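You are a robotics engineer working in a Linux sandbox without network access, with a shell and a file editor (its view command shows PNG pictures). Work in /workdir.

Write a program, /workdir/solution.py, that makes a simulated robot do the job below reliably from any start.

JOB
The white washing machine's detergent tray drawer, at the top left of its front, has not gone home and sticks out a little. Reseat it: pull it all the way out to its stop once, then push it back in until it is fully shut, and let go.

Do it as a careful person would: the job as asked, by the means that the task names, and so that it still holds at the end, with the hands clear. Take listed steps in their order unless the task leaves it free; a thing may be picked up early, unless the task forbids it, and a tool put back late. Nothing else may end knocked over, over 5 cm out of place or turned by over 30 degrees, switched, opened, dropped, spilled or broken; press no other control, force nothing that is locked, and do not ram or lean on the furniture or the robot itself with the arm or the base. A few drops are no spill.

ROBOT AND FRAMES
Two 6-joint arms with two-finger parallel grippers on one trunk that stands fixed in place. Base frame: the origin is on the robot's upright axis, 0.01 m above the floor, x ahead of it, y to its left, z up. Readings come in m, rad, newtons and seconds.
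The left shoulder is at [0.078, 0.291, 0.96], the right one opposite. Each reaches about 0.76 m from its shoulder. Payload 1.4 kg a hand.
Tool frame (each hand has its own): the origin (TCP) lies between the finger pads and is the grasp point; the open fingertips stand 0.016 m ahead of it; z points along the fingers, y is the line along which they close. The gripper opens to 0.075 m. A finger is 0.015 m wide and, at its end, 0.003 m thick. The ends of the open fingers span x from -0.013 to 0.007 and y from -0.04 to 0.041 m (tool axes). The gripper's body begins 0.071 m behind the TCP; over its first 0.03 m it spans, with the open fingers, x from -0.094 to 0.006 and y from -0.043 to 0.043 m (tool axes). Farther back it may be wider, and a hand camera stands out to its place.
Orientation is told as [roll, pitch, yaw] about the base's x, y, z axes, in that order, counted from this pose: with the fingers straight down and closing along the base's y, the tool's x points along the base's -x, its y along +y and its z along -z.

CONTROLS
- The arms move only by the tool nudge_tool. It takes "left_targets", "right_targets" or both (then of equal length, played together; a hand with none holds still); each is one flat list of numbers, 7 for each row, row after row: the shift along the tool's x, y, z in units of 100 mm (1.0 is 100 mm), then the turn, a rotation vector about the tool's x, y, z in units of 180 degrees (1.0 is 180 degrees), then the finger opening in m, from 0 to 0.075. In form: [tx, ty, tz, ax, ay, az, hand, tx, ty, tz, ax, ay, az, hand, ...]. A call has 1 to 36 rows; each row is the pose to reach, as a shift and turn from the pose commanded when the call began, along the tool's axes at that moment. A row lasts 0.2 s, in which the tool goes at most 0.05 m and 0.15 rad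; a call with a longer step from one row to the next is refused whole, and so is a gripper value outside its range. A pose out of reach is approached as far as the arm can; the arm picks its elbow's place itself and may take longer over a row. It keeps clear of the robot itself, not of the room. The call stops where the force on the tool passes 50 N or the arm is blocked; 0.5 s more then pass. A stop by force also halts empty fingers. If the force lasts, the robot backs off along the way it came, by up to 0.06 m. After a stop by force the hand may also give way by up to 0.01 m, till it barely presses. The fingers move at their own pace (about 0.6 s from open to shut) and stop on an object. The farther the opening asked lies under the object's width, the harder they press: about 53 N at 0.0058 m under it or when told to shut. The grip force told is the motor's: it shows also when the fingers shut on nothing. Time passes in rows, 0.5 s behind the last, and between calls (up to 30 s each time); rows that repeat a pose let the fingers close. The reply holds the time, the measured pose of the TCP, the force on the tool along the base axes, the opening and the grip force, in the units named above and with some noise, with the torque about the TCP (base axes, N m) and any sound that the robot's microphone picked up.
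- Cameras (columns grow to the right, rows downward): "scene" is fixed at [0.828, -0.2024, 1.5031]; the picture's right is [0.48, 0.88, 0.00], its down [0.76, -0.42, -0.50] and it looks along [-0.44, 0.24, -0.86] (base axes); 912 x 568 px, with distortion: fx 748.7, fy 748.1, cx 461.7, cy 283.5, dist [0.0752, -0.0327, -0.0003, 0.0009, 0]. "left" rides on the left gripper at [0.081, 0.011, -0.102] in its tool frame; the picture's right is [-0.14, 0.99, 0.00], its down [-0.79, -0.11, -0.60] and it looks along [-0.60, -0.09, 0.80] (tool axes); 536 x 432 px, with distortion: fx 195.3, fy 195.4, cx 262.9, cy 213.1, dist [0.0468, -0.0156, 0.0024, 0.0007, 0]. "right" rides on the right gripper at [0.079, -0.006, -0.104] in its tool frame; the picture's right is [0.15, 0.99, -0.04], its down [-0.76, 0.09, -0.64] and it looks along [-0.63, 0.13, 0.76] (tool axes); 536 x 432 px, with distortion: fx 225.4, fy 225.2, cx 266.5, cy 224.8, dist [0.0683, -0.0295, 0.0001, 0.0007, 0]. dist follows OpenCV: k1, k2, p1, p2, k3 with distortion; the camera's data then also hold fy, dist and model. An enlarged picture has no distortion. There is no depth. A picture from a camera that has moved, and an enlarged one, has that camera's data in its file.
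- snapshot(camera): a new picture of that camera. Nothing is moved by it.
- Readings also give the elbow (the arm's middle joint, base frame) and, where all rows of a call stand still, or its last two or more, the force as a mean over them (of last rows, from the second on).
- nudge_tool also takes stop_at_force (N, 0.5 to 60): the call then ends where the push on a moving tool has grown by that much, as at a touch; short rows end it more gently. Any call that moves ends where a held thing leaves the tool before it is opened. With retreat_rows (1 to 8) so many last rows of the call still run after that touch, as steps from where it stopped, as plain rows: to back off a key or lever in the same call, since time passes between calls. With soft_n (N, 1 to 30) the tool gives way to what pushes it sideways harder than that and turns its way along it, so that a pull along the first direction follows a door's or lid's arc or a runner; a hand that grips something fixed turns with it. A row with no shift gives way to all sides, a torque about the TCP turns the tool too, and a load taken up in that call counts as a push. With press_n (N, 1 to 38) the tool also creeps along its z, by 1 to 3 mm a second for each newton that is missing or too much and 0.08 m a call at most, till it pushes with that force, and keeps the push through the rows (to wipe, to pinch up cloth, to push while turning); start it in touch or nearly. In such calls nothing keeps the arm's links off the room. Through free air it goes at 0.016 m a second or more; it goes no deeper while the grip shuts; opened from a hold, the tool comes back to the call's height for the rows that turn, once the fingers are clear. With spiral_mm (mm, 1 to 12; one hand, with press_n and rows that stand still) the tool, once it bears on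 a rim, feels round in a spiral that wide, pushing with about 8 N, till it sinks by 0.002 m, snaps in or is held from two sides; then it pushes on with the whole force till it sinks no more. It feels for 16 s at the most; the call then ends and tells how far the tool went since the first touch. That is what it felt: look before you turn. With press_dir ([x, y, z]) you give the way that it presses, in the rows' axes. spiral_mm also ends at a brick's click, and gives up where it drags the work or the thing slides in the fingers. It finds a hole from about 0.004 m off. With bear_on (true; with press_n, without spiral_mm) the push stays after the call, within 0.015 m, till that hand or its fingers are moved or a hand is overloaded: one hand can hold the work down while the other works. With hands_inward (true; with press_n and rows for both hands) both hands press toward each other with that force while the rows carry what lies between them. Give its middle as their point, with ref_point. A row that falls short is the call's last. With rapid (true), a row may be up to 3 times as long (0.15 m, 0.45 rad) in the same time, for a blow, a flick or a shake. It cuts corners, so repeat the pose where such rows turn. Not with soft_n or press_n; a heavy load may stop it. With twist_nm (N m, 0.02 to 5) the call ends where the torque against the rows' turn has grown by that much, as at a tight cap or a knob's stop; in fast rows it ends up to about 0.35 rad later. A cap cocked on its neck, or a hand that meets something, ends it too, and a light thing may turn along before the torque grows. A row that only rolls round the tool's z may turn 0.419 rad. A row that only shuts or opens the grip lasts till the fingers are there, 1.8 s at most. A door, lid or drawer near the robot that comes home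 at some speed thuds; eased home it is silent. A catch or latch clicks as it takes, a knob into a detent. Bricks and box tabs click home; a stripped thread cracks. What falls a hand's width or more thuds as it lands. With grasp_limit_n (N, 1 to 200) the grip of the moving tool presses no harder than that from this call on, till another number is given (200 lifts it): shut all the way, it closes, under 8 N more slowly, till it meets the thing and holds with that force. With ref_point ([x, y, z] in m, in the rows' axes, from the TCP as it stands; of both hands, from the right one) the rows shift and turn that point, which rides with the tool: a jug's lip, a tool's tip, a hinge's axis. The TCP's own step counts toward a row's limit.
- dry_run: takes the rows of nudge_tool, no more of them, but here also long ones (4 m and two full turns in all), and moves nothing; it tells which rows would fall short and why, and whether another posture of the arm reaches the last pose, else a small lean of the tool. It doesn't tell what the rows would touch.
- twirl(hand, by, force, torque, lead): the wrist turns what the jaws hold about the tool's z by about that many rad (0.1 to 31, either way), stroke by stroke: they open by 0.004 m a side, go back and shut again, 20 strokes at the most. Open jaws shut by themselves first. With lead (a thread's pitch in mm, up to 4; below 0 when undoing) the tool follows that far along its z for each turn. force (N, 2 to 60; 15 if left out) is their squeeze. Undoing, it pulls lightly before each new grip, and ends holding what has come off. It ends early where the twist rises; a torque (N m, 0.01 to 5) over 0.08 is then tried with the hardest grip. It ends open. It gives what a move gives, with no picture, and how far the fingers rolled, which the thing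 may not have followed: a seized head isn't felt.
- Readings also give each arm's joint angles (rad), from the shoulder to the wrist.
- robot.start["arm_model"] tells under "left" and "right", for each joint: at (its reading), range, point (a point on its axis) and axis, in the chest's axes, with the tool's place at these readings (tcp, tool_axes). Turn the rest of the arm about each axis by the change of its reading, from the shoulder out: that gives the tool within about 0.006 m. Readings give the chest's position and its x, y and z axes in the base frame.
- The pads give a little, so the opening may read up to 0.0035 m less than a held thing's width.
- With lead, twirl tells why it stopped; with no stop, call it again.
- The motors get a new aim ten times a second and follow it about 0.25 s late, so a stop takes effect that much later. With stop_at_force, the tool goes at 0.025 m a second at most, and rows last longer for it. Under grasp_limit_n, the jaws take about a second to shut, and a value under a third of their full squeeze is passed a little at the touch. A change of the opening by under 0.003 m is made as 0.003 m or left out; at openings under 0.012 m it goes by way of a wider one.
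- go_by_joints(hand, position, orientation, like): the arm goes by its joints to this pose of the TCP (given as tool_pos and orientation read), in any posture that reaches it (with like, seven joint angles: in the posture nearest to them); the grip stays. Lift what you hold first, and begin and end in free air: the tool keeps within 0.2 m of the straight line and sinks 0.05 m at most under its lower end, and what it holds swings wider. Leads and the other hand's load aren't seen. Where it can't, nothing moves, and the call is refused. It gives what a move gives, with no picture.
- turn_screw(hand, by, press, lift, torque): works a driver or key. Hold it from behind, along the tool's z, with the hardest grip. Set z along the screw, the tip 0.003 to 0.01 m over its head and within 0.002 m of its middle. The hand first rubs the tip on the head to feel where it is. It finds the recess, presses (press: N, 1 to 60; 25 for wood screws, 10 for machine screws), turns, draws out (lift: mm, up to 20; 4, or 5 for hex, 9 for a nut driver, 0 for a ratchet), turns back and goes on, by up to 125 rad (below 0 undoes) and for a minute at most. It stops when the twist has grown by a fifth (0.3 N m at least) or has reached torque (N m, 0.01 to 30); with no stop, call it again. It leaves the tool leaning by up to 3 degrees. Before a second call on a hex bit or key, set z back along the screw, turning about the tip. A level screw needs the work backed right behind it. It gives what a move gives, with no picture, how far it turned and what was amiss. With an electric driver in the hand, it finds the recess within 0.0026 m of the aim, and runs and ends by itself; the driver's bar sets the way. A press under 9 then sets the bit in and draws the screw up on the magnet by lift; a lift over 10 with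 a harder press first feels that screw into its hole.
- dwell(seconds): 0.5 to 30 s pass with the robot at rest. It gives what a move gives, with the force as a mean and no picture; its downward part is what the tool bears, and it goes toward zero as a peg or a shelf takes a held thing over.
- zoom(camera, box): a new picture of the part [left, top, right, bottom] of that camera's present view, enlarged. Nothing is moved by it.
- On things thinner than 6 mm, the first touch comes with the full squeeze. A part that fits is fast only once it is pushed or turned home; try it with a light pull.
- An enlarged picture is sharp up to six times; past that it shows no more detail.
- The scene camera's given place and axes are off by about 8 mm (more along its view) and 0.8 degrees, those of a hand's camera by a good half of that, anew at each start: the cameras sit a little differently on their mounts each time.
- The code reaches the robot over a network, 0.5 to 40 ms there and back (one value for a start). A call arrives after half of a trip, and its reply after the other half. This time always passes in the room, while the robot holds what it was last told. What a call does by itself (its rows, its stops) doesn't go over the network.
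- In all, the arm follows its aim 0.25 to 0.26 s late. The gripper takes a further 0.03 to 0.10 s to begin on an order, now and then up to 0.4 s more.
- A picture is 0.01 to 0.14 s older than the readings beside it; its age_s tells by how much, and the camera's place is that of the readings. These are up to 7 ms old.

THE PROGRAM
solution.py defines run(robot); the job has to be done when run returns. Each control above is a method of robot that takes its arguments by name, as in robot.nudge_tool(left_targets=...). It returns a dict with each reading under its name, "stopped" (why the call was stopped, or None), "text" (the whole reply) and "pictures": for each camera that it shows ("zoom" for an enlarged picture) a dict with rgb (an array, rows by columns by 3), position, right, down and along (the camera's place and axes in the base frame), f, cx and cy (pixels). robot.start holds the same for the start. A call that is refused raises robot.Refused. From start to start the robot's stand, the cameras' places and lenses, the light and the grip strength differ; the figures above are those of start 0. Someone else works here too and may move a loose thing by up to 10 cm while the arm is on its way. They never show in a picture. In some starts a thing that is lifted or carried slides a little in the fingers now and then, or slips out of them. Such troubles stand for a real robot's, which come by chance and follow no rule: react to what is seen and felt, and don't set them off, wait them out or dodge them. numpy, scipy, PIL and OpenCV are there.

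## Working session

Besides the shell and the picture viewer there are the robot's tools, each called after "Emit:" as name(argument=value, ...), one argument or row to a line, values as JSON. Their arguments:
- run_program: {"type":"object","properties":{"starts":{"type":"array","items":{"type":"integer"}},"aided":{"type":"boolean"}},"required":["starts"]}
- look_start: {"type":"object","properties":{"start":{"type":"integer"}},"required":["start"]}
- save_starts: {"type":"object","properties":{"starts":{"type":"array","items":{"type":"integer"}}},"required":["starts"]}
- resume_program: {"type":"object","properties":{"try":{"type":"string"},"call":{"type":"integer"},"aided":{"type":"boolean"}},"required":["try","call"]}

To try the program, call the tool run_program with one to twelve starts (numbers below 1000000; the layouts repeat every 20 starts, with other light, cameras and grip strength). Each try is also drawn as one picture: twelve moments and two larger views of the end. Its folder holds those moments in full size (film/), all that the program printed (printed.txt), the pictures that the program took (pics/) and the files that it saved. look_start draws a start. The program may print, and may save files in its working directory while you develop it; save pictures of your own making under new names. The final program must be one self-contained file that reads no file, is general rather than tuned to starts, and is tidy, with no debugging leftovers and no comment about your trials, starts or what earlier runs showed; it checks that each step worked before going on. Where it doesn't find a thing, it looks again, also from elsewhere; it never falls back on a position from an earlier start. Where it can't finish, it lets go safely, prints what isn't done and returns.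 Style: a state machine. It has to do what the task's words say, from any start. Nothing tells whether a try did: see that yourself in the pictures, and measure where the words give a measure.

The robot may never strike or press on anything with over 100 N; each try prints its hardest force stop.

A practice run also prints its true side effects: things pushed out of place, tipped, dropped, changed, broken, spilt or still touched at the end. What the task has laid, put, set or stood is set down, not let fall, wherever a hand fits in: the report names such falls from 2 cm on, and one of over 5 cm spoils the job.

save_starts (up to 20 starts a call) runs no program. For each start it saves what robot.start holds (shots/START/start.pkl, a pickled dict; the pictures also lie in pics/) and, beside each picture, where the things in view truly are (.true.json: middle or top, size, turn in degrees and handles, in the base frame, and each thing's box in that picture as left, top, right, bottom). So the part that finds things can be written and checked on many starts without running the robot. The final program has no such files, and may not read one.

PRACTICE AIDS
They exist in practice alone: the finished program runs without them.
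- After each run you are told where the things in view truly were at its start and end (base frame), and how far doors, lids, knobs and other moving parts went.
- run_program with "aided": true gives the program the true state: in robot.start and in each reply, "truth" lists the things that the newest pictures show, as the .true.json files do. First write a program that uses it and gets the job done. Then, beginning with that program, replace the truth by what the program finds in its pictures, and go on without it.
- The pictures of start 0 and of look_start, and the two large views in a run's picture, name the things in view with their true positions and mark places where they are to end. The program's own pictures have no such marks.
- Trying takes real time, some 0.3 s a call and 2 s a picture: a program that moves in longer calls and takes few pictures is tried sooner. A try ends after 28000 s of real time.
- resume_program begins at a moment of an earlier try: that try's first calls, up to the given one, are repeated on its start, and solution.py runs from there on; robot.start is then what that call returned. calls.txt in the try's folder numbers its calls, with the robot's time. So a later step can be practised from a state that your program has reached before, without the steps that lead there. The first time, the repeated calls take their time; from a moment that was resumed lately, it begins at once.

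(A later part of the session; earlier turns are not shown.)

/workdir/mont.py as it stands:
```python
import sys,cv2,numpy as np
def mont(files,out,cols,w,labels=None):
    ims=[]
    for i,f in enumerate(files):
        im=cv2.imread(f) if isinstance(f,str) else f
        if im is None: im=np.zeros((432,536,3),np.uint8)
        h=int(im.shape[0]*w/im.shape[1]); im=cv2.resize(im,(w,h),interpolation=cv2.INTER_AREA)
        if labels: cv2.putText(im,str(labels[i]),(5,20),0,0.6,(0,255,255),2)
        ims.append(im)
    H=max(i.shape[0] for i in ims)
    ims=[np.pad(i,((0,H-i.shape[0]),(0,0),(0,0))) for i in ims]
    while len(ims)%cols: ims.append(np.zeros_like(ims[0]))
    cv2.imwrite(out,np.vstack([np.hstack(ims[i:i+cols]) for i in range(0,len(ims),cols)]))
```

View /workdir/m_scene.png

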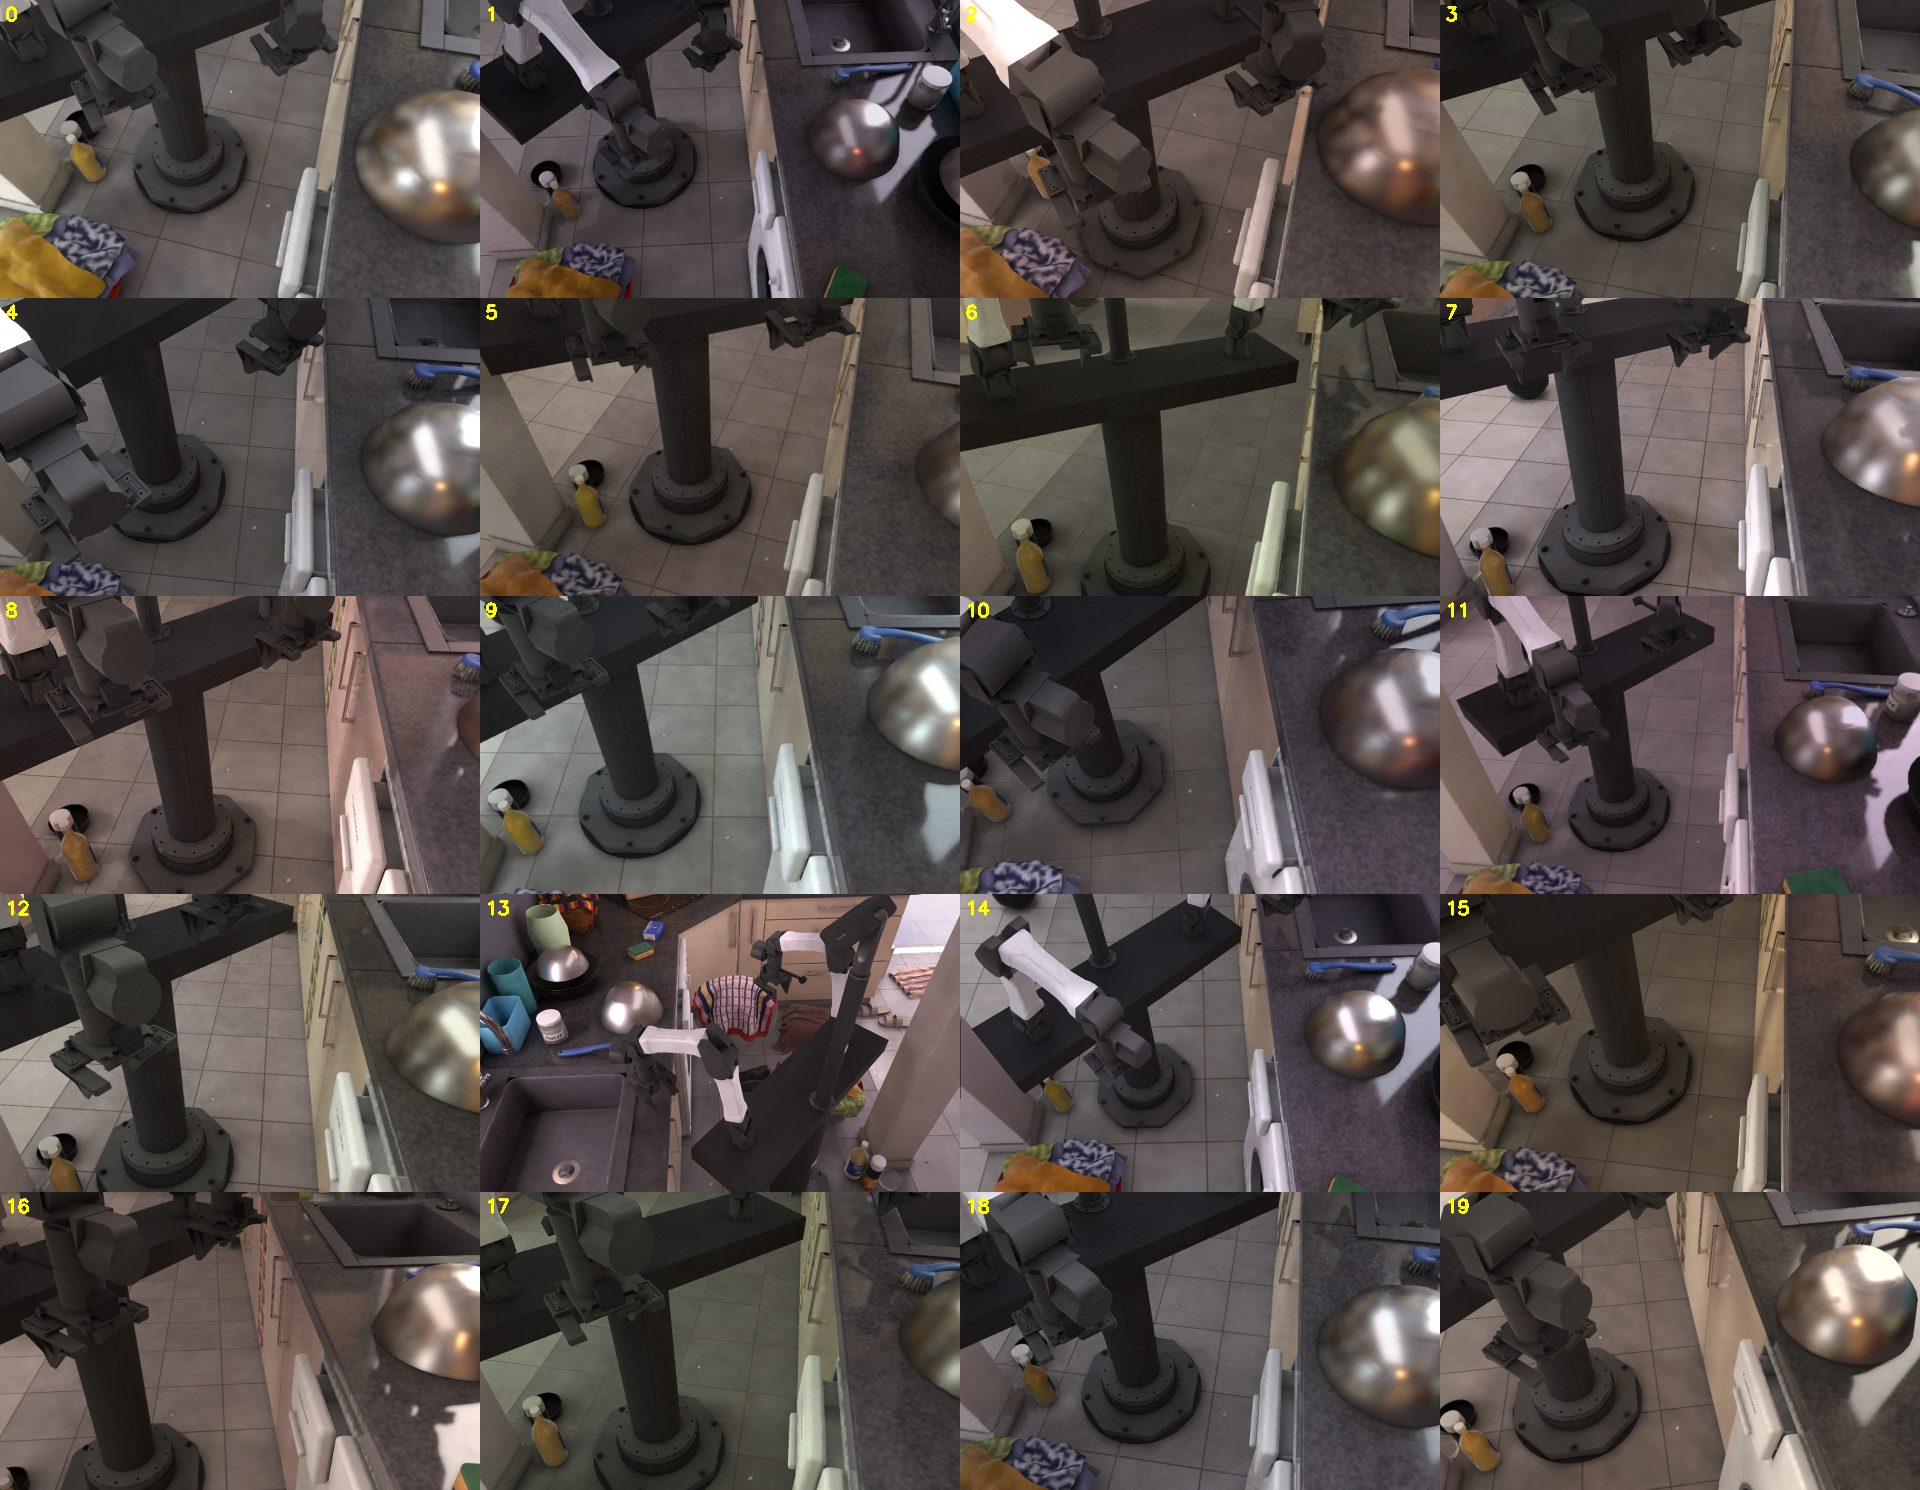

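View /workdir/m_left.png

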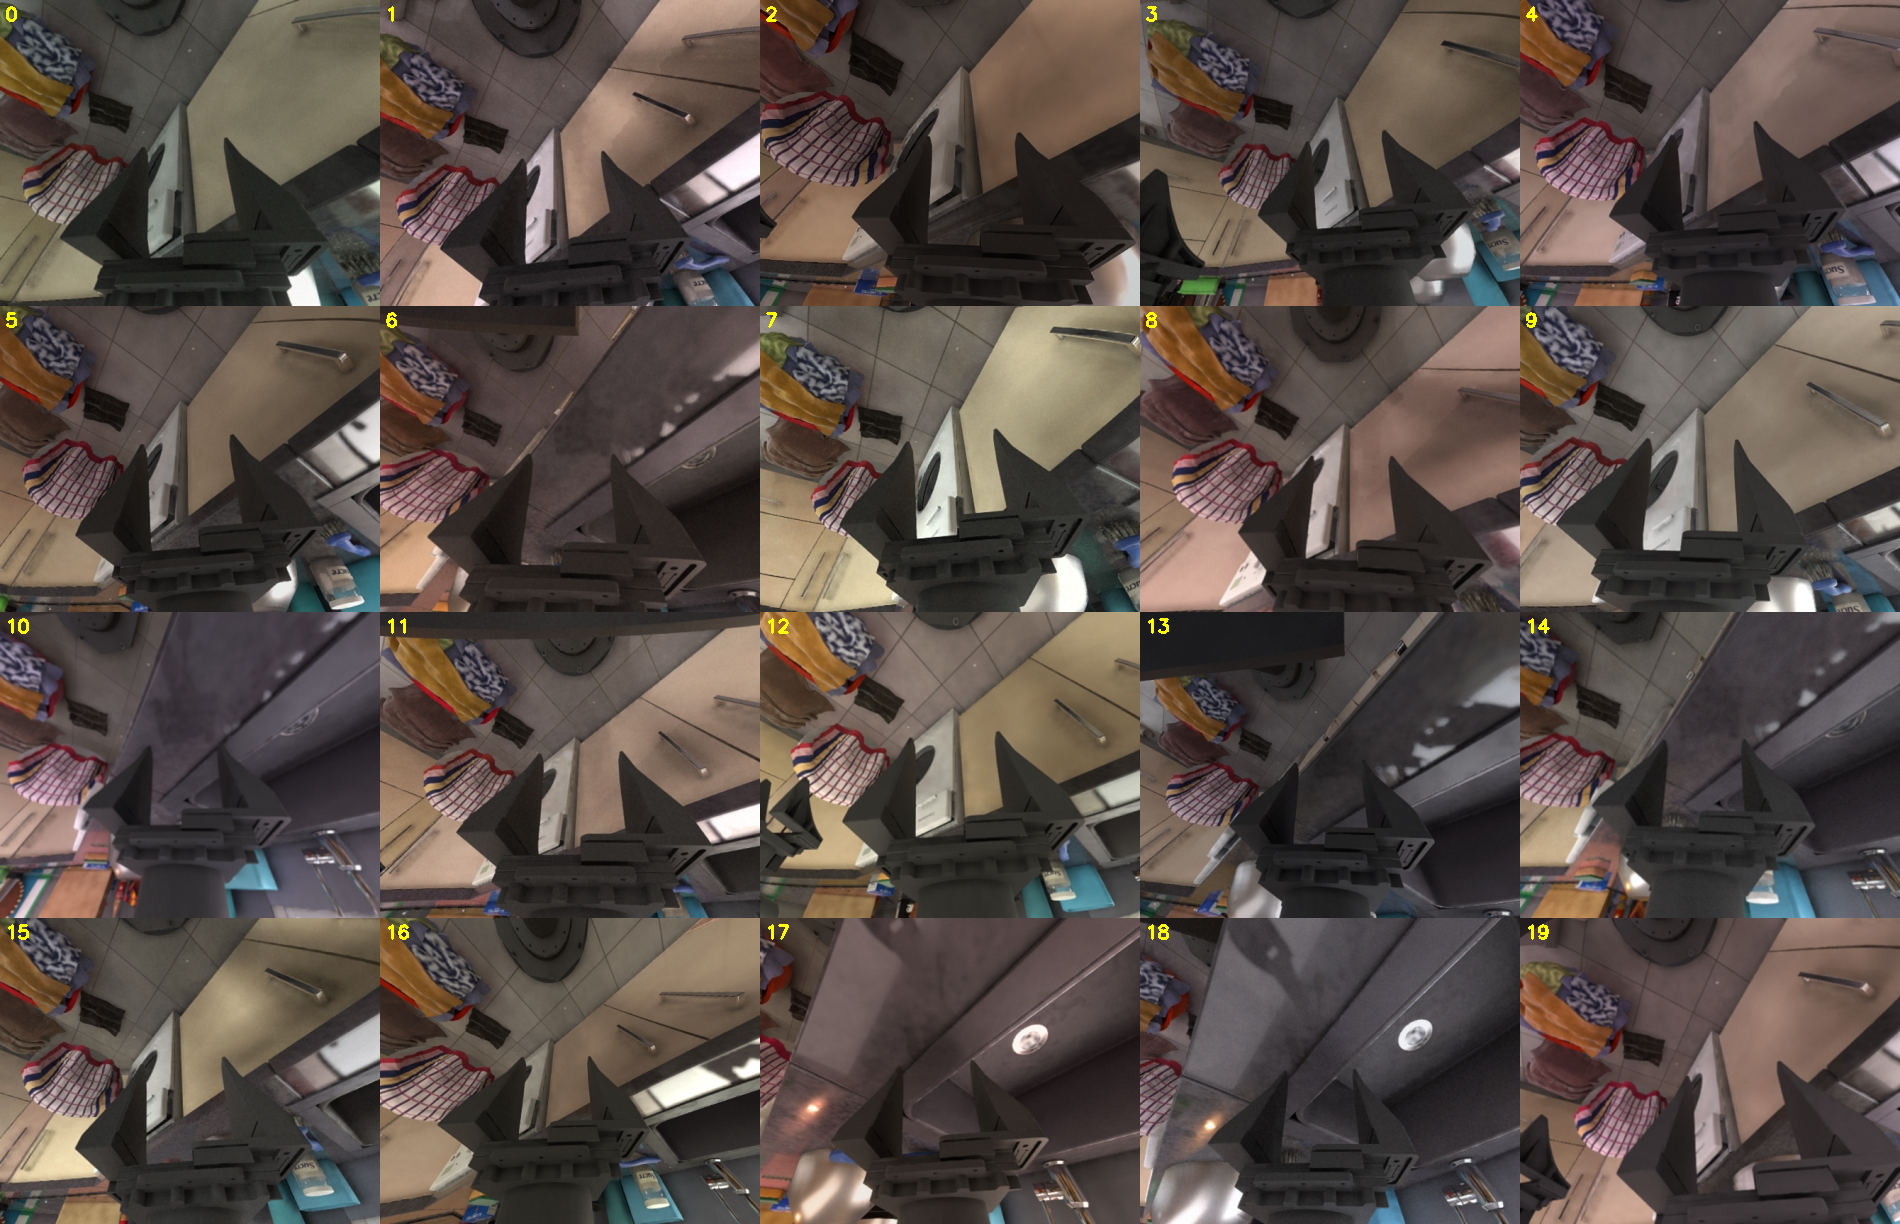

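View /workdir/m_right.png

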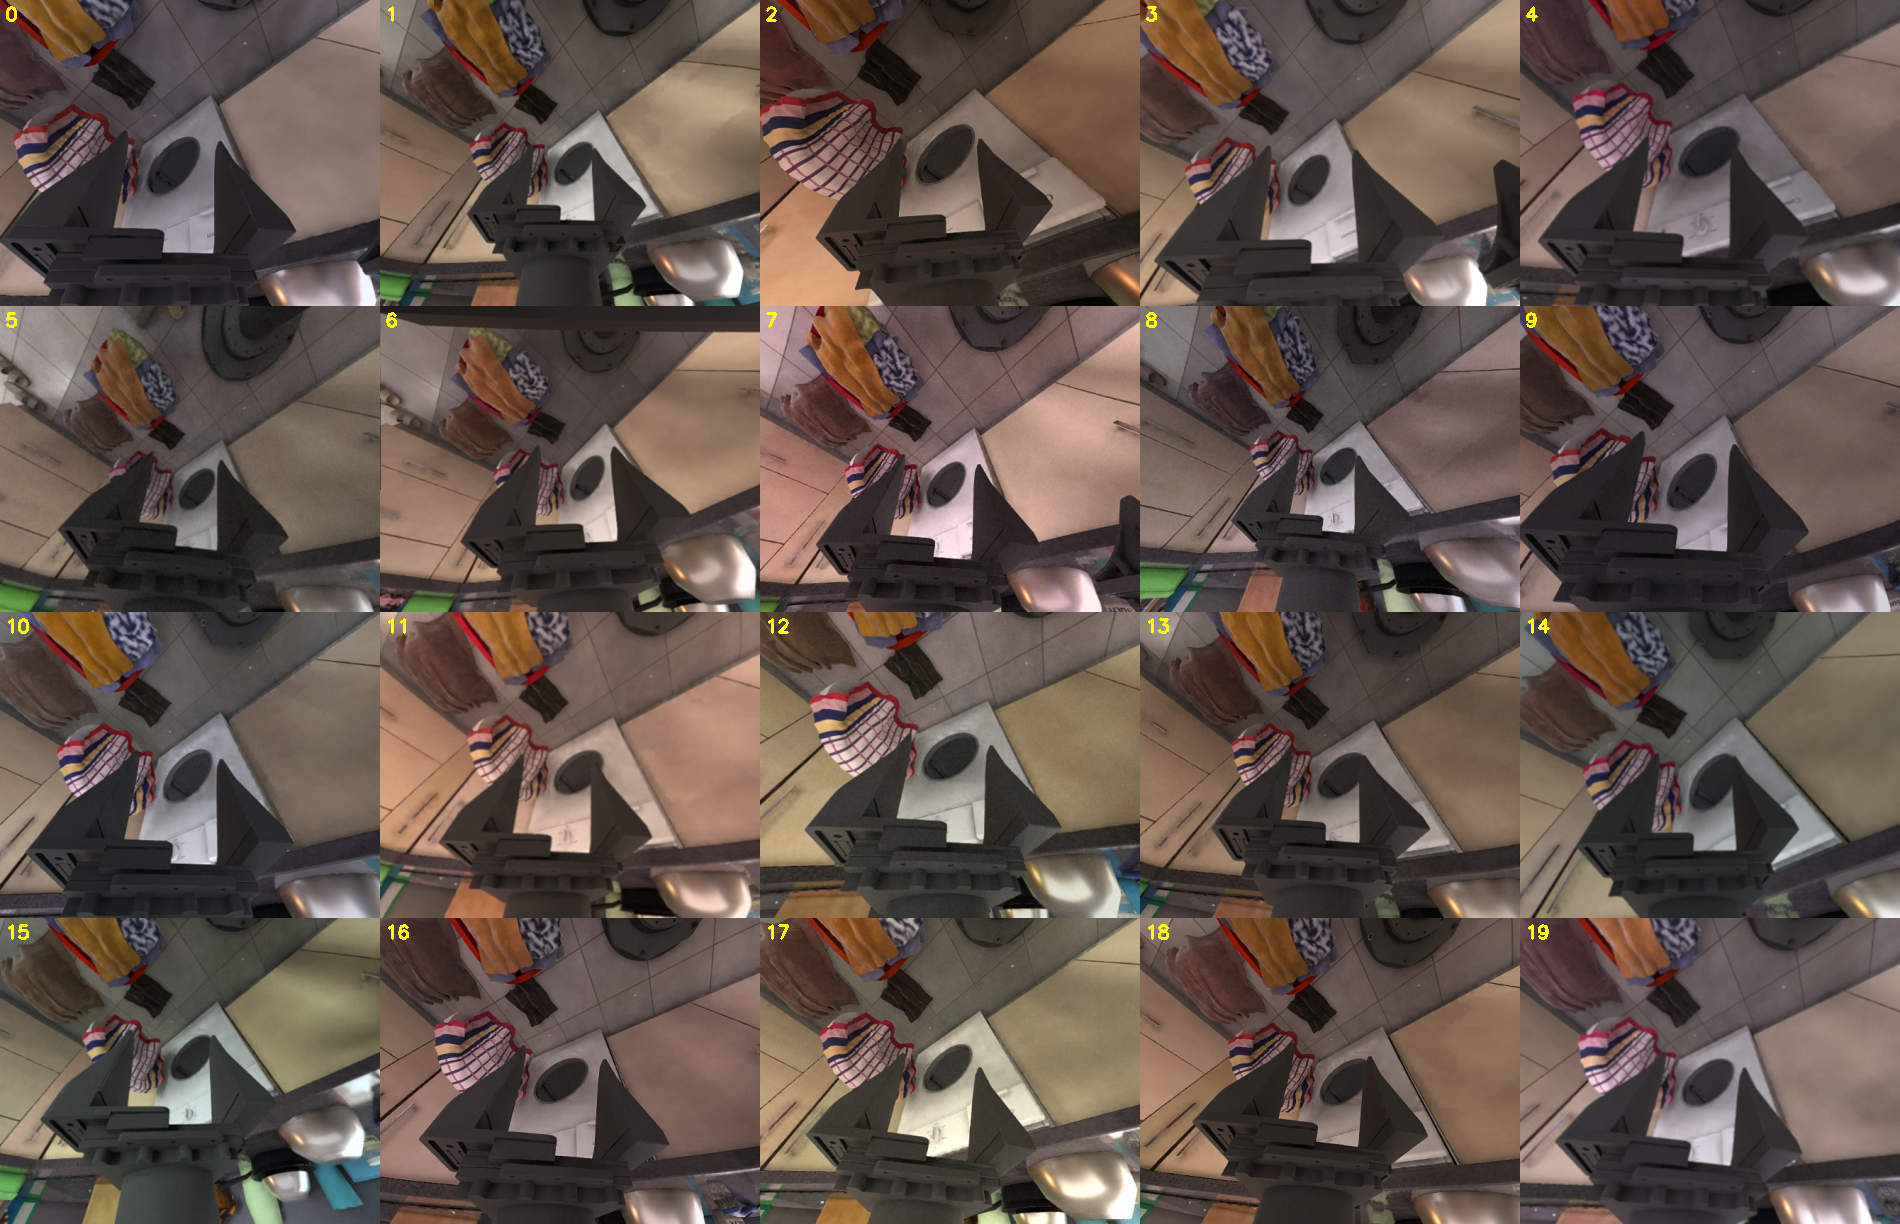

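```bash
cd /workdir; python3 -c "
import pickle,json,os,numpy as np
for i in range(20):
    s=pickle.load(open(f'shots/{i}/start.pkl','rb'))
    f=f'shots/{i}/pics/000_scene.true.json'
    p=s['pictures']['scene']
    print(i,s['left_tool_pos'],s['right_tool_pos'],'cam',p['position'],p['along'],p['f'],p['rgb'].shape, s['pictures']['left']['f'],s['pictures']['right']['f'],s['pictures']['left']['rgb'].shape)
    for c in ['scene','left','right']:
      f=f'shots/{i}/pics/000_{c}.true.json'
      if os.path.exists(f):
        for t in json.load(open(f))['things']:
            if 'drawer' in t['name']: print('    ',c,t, round(np.degrees(np.arctan2(-t['axis'][1],-t['axis'][0]))))
            elif c=='scene': print('       ',t['name'],t['centre'])
"
```

```text
0 [0.3716, 0.134, 0.9291] [0.3459, -0.1844, 0.9415] cam [ 0.828  -0.2024  1.5031] [-0.4408  0.2439 -0.8638] 748.7 (568, 912, 3) 195.3 225.4 (432, 536, 3)
     scene {'name': 'detergent drawer', 'centre': [0.713, 0.022, 0.827], 'handles': [[0.669, -0.023, 0.792]], 'moves': 'slides', 'axis': [-0.68, -0.74, 0.0], 'now': 0.0216, 'shut_open': [0.0, 0.162], 'box': [524, 319, 630, 570]} 47
        steel mixing bowl [0.717, 0.213, 1.001]
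        dish brush [0.678, 0.472, 0.965]
     left {'name': 'detergent drawer', 'centre': [0.713, 0.022, 0.827], 'handles': [[0.669, -0.023, 0.792]], 'moves': 'slides', 'axis': [-0.68, -0.74, 0.0], 'now': 0.0216, 'shut_open': [0.0, 0.162], 'box': [208, 266, 256, 359]} 47
     right {'name': 'detergent drawer', 'centre': [0.713, 0.022, 0.827], 'handles': [[0.669, -0.023, 0.792]], 'moves': 'slides', 'axis': [-0.68, -0.74, 0.0], 'now': 0.0216, 'shut_open': [0.0, 0.162], 'box': [267, 291, 303, 358]} 47
1 [0.3311, 0.0541, 0.8716] [0.4071, -0.2833, 0.8451] cam [ 0.9091 -0.538   1.6759] [-0.3661  0.417  -0.8319] 786.9 (568, 912, 3) 202.2 175.8 (432, 536, 3)
     scene {'name': 'detergent drawer', 'centre': [0.714, -0.064, 0.733], 'handles': [[0.673, -0.103, 0.702]], 'moves': 'slides', 'axis': [-0.7, -0.71, 0.0], 'now': 0.019, 'shut_open': [0.0, 0.143], 'box': [518, 285, 581, 439]} 45
        dish brush [0.704, 0.347, 0.855]
     left {'name': 'detergent drawer', 'centre': [0.714, -0.064, 0.733], 'handles': [[0.673, -0.103, 0.702]], 'moves': 'slides', 'axis': [-0.7, -0.71, 0.0], 'now': 0.019, 'shut_open': [0.0, 0.143], 'box': [204, 295, 250, 372]} 45
     right {'name': 'detergent drawer', 'centre': [0.714, -0.064, 0.733], 'handles': [[0.673, -0.103, 0.702]], 'moves': 'slides', 'axis': [-0.7, -0.71, 0.0], 'now': 0.019, 'shut_open': [0.0, 0.143], 'box': [300, 252, 393, 311]} 45
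2 [0.3624, 0.1551, 0.9322] [0.362, -0.1581, 0.8997] cam [ 0.7425 -0.1983  1.4327] [-0.5348  0.3059 -0.7876] 779.1 (568, 912, 3) 210.0 206.1 (432, 536, 3)
     scene {'name': 'detergent drawer', 'centre': [0.57, 0.067, 0.823], 'handles': [[0.523, 0.026, 0.788]], 'moves': 'slides', 'axis': [-0.74, -0.68, 0.0], 'now': 0.0212, 'shut_open': [0.0, 0.159], 'box': [518, 302, 632, 571]} 43
        steel mixing bowl [0.58, 0.26, 0.994]
        dish brush [0.568, 0.51, 0.959]
     left {'name': 'detergent drawer', 'centre': [0.57, 0.067, 0.823], 'handles': [[0.523, 0.026, 0.788]], 'moves': 'slides', 'axis': [-0.74, -0.68, 0.0], 'now': 0.0212, 'shut_open': [0.0, 0.159], 'box': [238, 198, 285, 298]} 43
     right {'name': 'detergent drawer', 'centre': [0.57, 0.067, 0.823], 'handles': [[0.523, 0.026, 0.788]], 'moves': 'slides', 'axis': [-0.74, -0.68, 0.0], 'now': 0.0212, 'shut_open': [0.0, 0.159], 'box': [309, 222, 490, 337]} 43
3 [0.3323, 0.043, 0.8568] [0.3308, -0.2133, 0.8562] cam [ 0.901  -0.3074  1.3323] [-0.5642  0.3091 -0.7656] 756.2 (568, 912, 3) 199.9 206.6 (432, 536, 3)
     scene {'name': 'detergent drawer', 'centre': [0.714, -0.006, 0.727], 'handles': [[0.676, -0.047, 0.697]], 'moves': 'slides', 'axis': [-0.65, -0.76, 0.0], 'now': 0.0188, 'shut_open': [0.0, 0.141], 'box': [564, 340, 650, 575]} 49
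        dish brush [0.645, 0.335, 0.848]
     left {'name': 'detergent drawer', 'centre': [0.714, -0.006, 0.727], 'handles': [[0.676, -0.047, 0.697]], 'moves': 'slides', 'axis': [-0.65, -0.76, 0.0], 'now': 0.0188, 'shut_open': [0.0, 0.141], 'box': [253, 253, 308, 322]} 49
     right {'name': 'detergent drawer', 'centre': [0.714, -0.006, 0.727], 'handles': [[0.676, -0.047, 0.697]], 'moves': 'slides', 'axis': [-0.65, -0.76, 0.0], 'now': 0.0188, 'shut_open': [0.0, 0.141], 'box': [262, 293, 308, 364]} 49
4 [0.3856, 0.0854, 0.8458] [0.4402, -0.33, 0.8644] cam [ 0.7858 -0.3774  1.3681] [-0.4293  0.4134 -0.803 ] 763.8 (568, 912, 3) 212.8 219.2 (432, 536, 3)
5 [0.379, 0.1135, 0.8877] [0.3329, -0.2113, 0.8728] cam [ 0.9613 -0.2625  1.3035] [-0.6367  0.2627 -0.725 ] 756.2 (568, 912, 3) 232.5 172.3 (432, 536, 3)
6 [0.2731, 0.4459, 0.9958] [0.2859, -0.1729, 1.0077] cam [ 0.997  -0.2244  1.301 ] [-0.7544  0.3292 -0.5678] 779.1 (568, 912, 3) 200.4 184.2 (432, 536, 3)
     scene {'name': 'detergent drawer', 'centre': [0.696, 0.066, 0.816], 'handles': [[0.655, 0.019, 0.782]], 'moves': 'slides', 'axis': [-0.63, -0.78, 0.0], 'now': 0.021, 'shut_open': [0.0, 0.158], 'box': [542, 349, 653, 572]} 51
        dish brush [0.628, 0.503, 0.95]
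     left {'name': 'detergent drawer', 'centre': [0.696, 0.066, 0.816], 'handles': [[0.655, 0.019, 0.782]], 'moves': 'slides', 'axis': [-0.63, -0.78, 0.0], 'now': 0.021, 'shut_open': [0.0, 0.158], 'box': [74, 337, 90, 352]} 51
     right {'name': 'detergent drawer', 'centre': [0.696, 0.066, 0.816], 'handles': [[0.655, 0.019, 0.782]], 'moves': 'slides', 'axis': [-0.63, -0.78, 0.0], 'now': 0.021, 'shut_open': [0.0, 0.158], 'box': [318, 281, 334, 331]} 51
7 [0.3864, 0.0857, 0.8683] [0.3387, -0.2025, 0.8891] cam [ 1.024  -0.3784  1.2009] [-0.6956  0.4293 -0.576 ] 794.8 (568, 912, 3) 233.2 202.3 (432, 536, 3)
     scene {'name': 'detergent drawer', 'centre': [0.752, -0.003, 0.735], 'handles': [[0.714, -0.044, 0.704]], 'moves': 'slides', 'axis': [-0.65, -0.76, 0.0], 'now': 0.0191, 'shut_open': [0.0, 0.143], 'box': [567, 316, 668, 578]} 49
        dish brush [0.698, 0.345, 0.857]
        steel mixing bowl [0.792, 0.174, 0.889]
     left {'name': 'detergent drawer', 'centre': [0.752, -0.003, 0.735], 'handles': [[0.714, -0.044, 0.704]], 'moves': 'slides', 'axis': [-0.65, -0.76, 0.0], 'now': 0.0191, 'shut_open': [0.0, 0.143], 'box': [231, 269, 286, 327]} 49
     right {'name': 'detergent drawer', 'centre': [0.752, -0.003, 0.735], 'handles': [[0.714, -0.044, 0.704]], 'moves': 'slides', 'axis': [-0.65, -0.76, 0.0], 'now': 0.0191, 'shut_open': [0.0, 0.143], 'box': [280, 299, 300, 353]} 49
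8 [0.3229, 0.08, 0.9322] [0.3489, -0.2775, 0.9713] cam [ 0.8466 -0.4318  1.3406] [-0.5702  0.4781 -0.668 ] 786.9 (568, 912, 3) 201.1 155.9 (432, 536, 3)
     scene {'name': 'detergent drawer', 'centre': [0.682, -0.012, 0.809], 'handles': [[0.637, -0.053, 0.776]], 'moves': 'slides', 'axis': [-0.71, -0.7, 0.0], 'now': 0.0207, 'shut_open': [0.0, 0.156], 'box': [645, 308, 771, 587]} 45
        dish brush [0.662, 0.379, 0.942]
     left {'name': 'detergent drawer', 'centre': [0.682, -0.012, 0.809], 'handles': [[0.637, -0.053, 0.776]], 'moves': 'slides', 'axis': [-0.71, -0.7, 0.0], 'now': 0.0207, 'shut_open': [0.0, 0.156], 'box': [234, 278, 279, 356]} 45
     right {'name': 'detergent drawer', 'centre': [0.682, -0.012, 0.809], 'handles': [[0.637, -0.053, 0.776]], 'moves': 'slides', 'axis': [-0.71, -0.7, 0.0], 'now': 0.0207, 'shut_open': [0.0, 0.156], 'box': [342, 242, 400, 292]} 45
9 [0.2699, 0.0427, 0.9451] [0.3147, -0.2366, 0.9486] cam [ 0.8678 -0.3815  1.4152] [-0.4795  0.4469 -0.7552] 763.8 (568, 912, 3) 228.8 223.1 (432, 536, 3)
     scene {'name': 'detergent drawer', 'centre': [0.72, -0.024, 0.815], 'handles': [[0.675, -0.068, 0.781]], 'moves': 'slides', 'axis': [-0.69, -0.73, 0.0], 'now': 0.0212, 'shut_open': [0.0, 0.159], 'box': [548, 281, 661, 547]} 47
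     left {'name': 'detergent drawer', 'centre': [0.72, -0.024, 0.815], 'handles': [[0.675, -0.068, 0.781]], 'moves': 'slides', 'axis': [-0.69, -0.73, 0.0], 'now': 0.0212, 'shut_open': [0.0, 0.159], 'box': [176, 283, 248, 346]} 47
     right {'name': 'detergent drawer', 'centre': [0.72, -0.024, 0.815], 'handles': [[0.675, -0.068, 0.781]], 'moves': 'slides', 'axis': [-0.69, -0.73, 0.0], 'now': 0.0212, 'shut_open': [0.0, 0.159], 'box': [267, 304, 293, 346]} 47
10 [0.2833, 0.4337, 0.9968] [0.3328, -0.2094, 0.9599] cam [ 0.7216 -0.2694  1.5535] [-0.3283  0.3253 -0.8868] 786.9 (568, 912, 3) 171.5 207.9 (432, 536, 3)
     scene {'name': 'detergent drawer', 'centre': [0.674, 0.032, 0.832], 'handles': [[0.631, -0.015, 0.798]], 'moves': 'slides', 'axis': [-0.65, -0.76, 0.0], 'now': 0.0214, 'shut_open': [0.0, 0.161], 'box': [530, 293, 646, 539]} 49
        dish brush [0.634, 0.503, 0.97]
     left {'name': 'detergent drawer', 'centre': [0.674, 0.032, 0.832], 'handles': [[0.631, -0.015, 0.798]], 'moves': 'slides', 'axis': [-0.65, -0.76, 0.0], 'now': 0.0214, 'shut_open': [0.0, 0.161], 'box': [104, 240, 146, 307]} 49
     right {'name': 'detergent drawer', 'centre': [0.674, 0.032, 0.832], 'handles': [[0.631, -0.015, 0.798]], 'moves': 'slides', 'axis': [-0.65, -0.76, 0.0], 'now': 0.0214, 'shut_open': [0.0, 0.161], 'box': [289, 264, 379, 354]} 49
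11 [0.2663, 0.0538, 0.9691] [0.3811, -0.3429, 0.9213] cam [ 1.0556 -0.6416  1.6029] [-0.4939  0.5135 -0.7017] 779.1 (568, 912, 3) 192.3 187.6 (432, 536, 3)
     scene {'name': 'detergent drawer', 'centre': [0.733, -0.08, 0.8], 'handles': [[0.684, -0.118, 0.766]], 'moves': 'slides', 'axis': [-0.77, -0.64, 0.0], 'now': 0.0207, 'shut_open': [0.0, 0.155], 'box': [530, 300, 587, 471]} 40
     left {'name': 'detergent drawer', 'centre': [0.733, -0.08, 0.8], 'handles': [[0.684, -0.118, 0.766]], 'moves': 'slides', 'axis': [-0.77, -0.64, 0.0], 'now': 0.0207, 'shut_open': [0.0, 0.155], 'box': [223, 283, 262, 343]} 40
     right {'name': 'detergent drawer', 'centre': [0.733, -0.08, 0.8], 'handles': [[0.684, -0.118, 0.766]], 'moves': 'slides', 'axis': [-0.77, -0.64, 0.0], 'now': 0.0207, 'shut_open': [0.0, 0.155], 'box': [353, 267, 416, 330]} 40
12 [0.2717, 0.0111, 0.9286] [0.4009, -0.3087, 0.8413] cam [ 0.8522 -0.5043  1.228 ] [-0.5645  0.5829 -0.5844] 763.8 (568, 912, 3) 224.5 201.4 (432, 536, 3)
     scene {'name': 'detergent drawer', 'centre': [0.706, -0.073, 0.738], 'handles': [[0.661, -0.107, 0.707]], 'moves': 'slides', 'axis': [-0.78, -0.63, 0.0], 'now': 0.0192, 'shut_open': [0.0, 0.144], 'box': [616, 339, 742, 573]} 39
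     left {'name': 'detergent drawer', 'centre': [0.706, -0.073, 0.738], 'handles': [[0.661, -0.107, 0.707]], 'moves': 'slides', 'axis': [-0.78, -0.63, 0.0], 'now': 0.0192, 'shut_open': [0.0, 0.144], 'box': [220, 250, 274, 317]} 39
     right {'name': 'detergent drawer', 'centre': [0.706, -0.073, 0.738], 'handles': [[0.661, -0.107, 0.707]], 'moves': 'slides', 'axis': [-0.78, -0.63, 0.0], 'now': 0.0192, 'shut_open': [0.0, 0.144], 'box': [300, 247, 388, 323]} 39
13 [0.2864, 0.4265, 0.9811] [0.3403, -0.2686, 0.9581] cam [-0.3625  0.8828  2.0419] [ 0.4674 -0.5301 -0.7074] 786.9 (568, 912, 3) 174.9 191.1 (432, 536, 3)
     scene {'name': 'detergent drawer', 'centre': [0.677, 0.006, 0.826], 'handles': [[0.632, -0.037, 0.791]], 'moves': 'slides', 'axis': [-0.71, -0.7, 0.0], 'now': 0.0211, 'shut_open': [0.0, 0.158], 'box': [373, 182, 405, 258]} 45
        dish brush [0.644, 0.412, 0.961]
     left {'name': 'detergent drawer', 'centre': [0.677, 0.006, 0.826], 'handles': [[0.632, -0.037, 0.791]], 'moves': 'slides', 'axis': [-0.71, -0.7, 0.0], 'now': 0.0211, 'shut_open': [0.0, 0.158], 'box': [96, 282, 142, 346]} 45
     right {'name': 'detergent drawer', 'centre': [0.677, 0.006, 0.826], 'handles': [[0.632, -0.037, 0.791]], 'moves': 'slides', 'axis': [-0.71, -0.7, 0.0], 'now': 0.0211, 'shut_open': [0.0, 0.158], 'box': [372, 266, 438, 340]} 45
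14 [0.2786, 0.4404, 1.0121] [0.3295, -0.2169, 0.949] cam [ 0.8707 -0.405   1.8158] [-0.3811  0.3679 -0.8482] 771.4 (568, 912, 3) 208.4 208.1 (432, 536, 3)
     scene {'name': 'detergent drawer', 'centre': [0.655, 0.051, 0.836], 'handles': [[0.611, 0.006, 0.802]], 'moves': 'slides', 'axis': [-0.67, -0.74, 0.0], 'now': 0.0213, 'shut_open': [0.0, 0.16], 'box': [547, 295, 612, 462]} 48
        dish brush [0.573, 0.441, 0.973]
     left {'name': 'detergent drawer', 'centre': [0.655, 0.051, 0.836], 'handles': [[0.611, 0.006, 0.802]], 'moves': 'slides', 'axis': [-0.67, -0.74, 0.0], 'now': 0.0213, 'shut_open': [0.0, 0.16], 'box': [76, 236, 133, 314]} 48
     right {'name': 'detergent drawer', 'centre': [0.655, 0.051, 0.836], 'handles': [[0.611, 0.006, 0.802]], 'moves': 'slides', 'axis': [-0.67, -0.74, 0.0], 'now': 0.0213, 'shut_open': [0.0, 0.16], 'box': [354, 257, 445, 358]} 48
15 [0.3213, 0.0834, 0.932] [0.3603, -0.2924, 0.9498] cam [ 0.7993 -0.3003  1.4091] [-0.4346  0.3199 -0.8419] 771.4 (568, 912, 3) 215.6 205.3 (432, 536, 3)
     scene {'name': 'detergent drawer', 'centre': [0.684, -0.036, 0.741], 'handles': [[0.643, -0.076, 0.71]], 'moves': 'slides', 'axis': [-0.7, -0.72, 0.0], 'now': 0.0193, 'shut_open': [0.0, 0.145], 'box': [564, 342, 650, 584]} 46
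        dish brush [0.639, 0.36, 0.864]
        steel mixing bowl [0.728, 0.184, 0.897]
     left {'name': 'detergent drawer', 'centre': [0.684, -0.036, 0.741], 'handles': [[0.643, -0.076, 0.71]], 'moves': 'slides', 'axis': [-0.7, -0.72, 0.0], 'now': 0.0193, 'shut_open': [0.0, 0.145], 'box': [206, 239, 243, 306]} 46
     right {'name': 'detergent drawer', 'centre': [0.684, -0.036, 0.741], 'handles': [[0.643, -0.076, 0.71]], 'moves': 'slides', 'axis': [-0.7, -0.72, 0.0], 'now': 0.0193, 'shut_open': [0.0, 0.145], 'box': [346, 205, 386, 247]} 46
16 [0.3331, 0.0449, 0.8983] [0.3616, -0.2896, 0.8549] cam [ 0.8459 -0.557   1.1788] [-0.4626  0.6877 -0.5596] 779.1 (568, 912, 3) 162.5 200.4 (432, 536, 3)
     scene {'name': 'detergent drawer', 'centre': [0.694, -0.096, 0.739], 'handles': [[0.648, -0.13, 0.708]], 'moves': 'slides', 'axis': [-0.79, -0.62, 0.0], 'now': 0.0191, 'shut_open': [0.0, 0.144], 'box': [548, 308, 669, 558]} 38
     left {'name': 'detergent drawer', 'centre': [0.694, -0.096, 0.739], 'handles': [[0.648, -0.13, 0.708]], 'moves': 'slides', 'axis': [-0.79, -0.62, 0.0], 'now': 0.0191, 'shut_open': [0.0, 0.144], 'box': [196, 254, 224, 309]} 38
     right {'name': 'detergent drawer', 'centre': [0.694, -0.096, 0.739], 'handles': [[0.648, -0.13, 0.708]], 'moves': 'slides', 'axis': [-0.79, -0.62, 0.0], 'now': 0.0191, 'shut_open': [0.0, 0.144], 'box': [276, 284, 305, 339]} 38
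17 [0.359, 0.4802, 0.9485] [0.3776, -0.2134, 0.9442] cam [ 0.8584 -0.3552  1.3257] [-0.6006  0.4408 -0.667 ] 771.4 (568, 912, 3) 186.7 194.3 (432, 536, 3)
     scene {'name': 'detergent drawer', 'centre': [0.651, 0.015, 0.801], 'handles': [[0.606, -0.027, 0.767]], 'moves': 'slides', 'axis': [-0.71, -0.71, 0.0], 'now': 0.0207, 'shut_open': [0.0, 0.155], 'box': [585, 311, 692, 582]} 45
        dish brush [0.605, 0.382, 0.933]
        sugar jar [0.79, 0.494, 0.964]
        washing machine programme dial [0.795, -0.188, 0.806]
        kitchen tap lever [0.726, 0.727, 0.989]
        steel mixing bowl [0.724, 0.225, 0.967]
     left {'name': 'detergent drawer', 'centre': [0.651, 0.015, 0.801], 'handles': [[0.606, -0.027, 0.767]], 'moves': 'slides', 'axis': [-0.71, -0.71, 0.0], 'now': 0.0207, 'shut_open': [0.0, 0.155], 'box': [-21, 253, 22, 323]} 45
     right {'name': 'detergent drawer', 'centre': [0.651, 0.015, 0.801], 'handles': [[0.606, -0.027, 0.767]], 'moves': 'slides', 'axis': [-0.71, -0.71, 0.0], 'now': 0.0207, 'shut_open': [0.0, 0.155], 'box': [291, 232, 401, 299]} 45
18 [0.3502, 0.4936, 0.9519] [0.3321, -0.214, 0.9235] cam [ 0.8153 -0.2564  1.4643] [-0.4888  0.3365 -0.8049] 771.4 (568, 912, 3) 180.6 195.5 (432, 536, 3)
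     scene {'name': 'detergent drawer', 'centre': [0.649, 0.046, 0.802], 'handles': [[0.606, 0.002, 0.768]], 'moves': 'slides', 'axis': [-0.68, -0.73, 0.0], 'now': 0.0209, 'shut_open': [0.0, 0.156], 'box': [549, 298, 637, 545]} 47
        dish brush [0.638, 0.485, 0.936]
        kitchen tap lever [0.695, 0.767, 0.993]
        steel mixing bowl [0.69, 0.205, 0.971]
     left {'name': 'detergent drawer', 'centre': [0.649, 0.046, 0.802], 'handles': [[0.606, 0.002, 0.768]], 'moves': 'slides', 'axis': [-0.68, -0.73, 0.0], 'now': 0.0209, 'shut_open': [0.0, 0.156], 'box': [4, 285, 38, 354]} 47
     right {'name': 'detergent drawer', 'centre': [0.649, 0.046, 0.802], 'handles': [[0.606, 0.002, 0.768]], 'moves': 'slides', 'axis': [-0.68, -0.73, 0.0], 'now': 0.0209, 'shut_open': [0.0, 0.156], 'box': [357, 271, 432, 347]} 47
19 [0.3189, 0.1009, 0.927] [0.3716, -0.2439, 0.8468] cam [ 0.775  -0.4129  1.3534] [-0.3806  0.5026 -0.7762] 763.8 (568, 912, 3) 229.1 205.0 (432, 536, 3)
     scene {'name': 'detergent drawer', 'centre': [0.7, -0.013, 0.744], 'handles': [[0.658, -0.053, 0.712]], 'moves': 'slides', 'axis': [-0.69, -0.72, 0.0], 'now': 0.0193, 'shut_open': [0.0, 0.145], 'box': [556, 279, 681, 512]} 46
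        steel mixing bowl [0.72, 0.142, 0.9]
     left {'name': 'detergent drawer', 'centre': [0.7, -0.013, 0.744], 'handles': [[0.658, -0.053, 0.712]], 'moves': 'slides', 'axis': [-0.69, -0.72, 0.0], 'now': 0.0193, 'shut_open': [0.0, 0.145], 'box': [246, 275, 294, 362]} 46
     right {'name': 'detergent drawer', 'centre': [0.7, -0.013, 0.744], 'handles': [[0.658, -0.053, 0.712]], 'moves': 'slides', 'axis': [-0.69, -0.72, 0.0], 'now': 0.0193, 'shut_open': [0.0, 0.145], 'box': [285, 294, 303, 350]} 46
```

```bash
cd /workdir; cat > cam.py <<'E'
import numpy as np,cv2
def proj(p,X):
    X=np.atleast_2d(np.asarray(X,float))-p['position']
    R=np.array([p['right'],p['down'],p['along']])
    c=X@R.T
    x,y=c[:,0]/c[:,2],c[:,1]/c[:,2]
    d=p.get('dist')
    if d is not None:
        k1,k2,p1,p2,k3=d; r2=x*x+y*y; g=1+k1*r2+k2*r2**2+k3*r2**3
        x,y=x*g+2*p1*x*y+p2*(r2+2*x*x),y*g+p1*(r2+2*y*y)+2*p2*x*y
    return np.c_[p['f']*x+p['cx'],p.get('fy',p['f'])*y+p['cy']]
E
python3 -c "
import pickle,json,cv2,numpy as np
from cam import *
from mont import *
ims=[]
for i in [0,2,8,16,19,12]:
    s=pickle.load(open(f'shots/{i}/start.pkl','rb')); p=s['pictures']['scene']
    t=json.load(open(f'shots/{i}/pics/000_scene.true.json'))['things'][0]
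    h=proj(p,t['handles'][0])[0]
    im=np.pad(p['rgb'][:,:,::-1],((0,200),(0,0),(0,0))).copy()
    x0,y0=int(h[0])-70,int(h[1])-170
    c=cv2.resize(im[y0:y0+300,x0:x0+200],None,fx=3,fy=3,interpolation=cv2.INTER_CUBIC)
    cv2.circle(c,(int((h[0]-x0)*3),int((h[1]-y0)*3)),3,(0,0,255),-1)
    ims.append(c)
mont(ims,'m.png',3,600)
"
```

```text
(no output)
```

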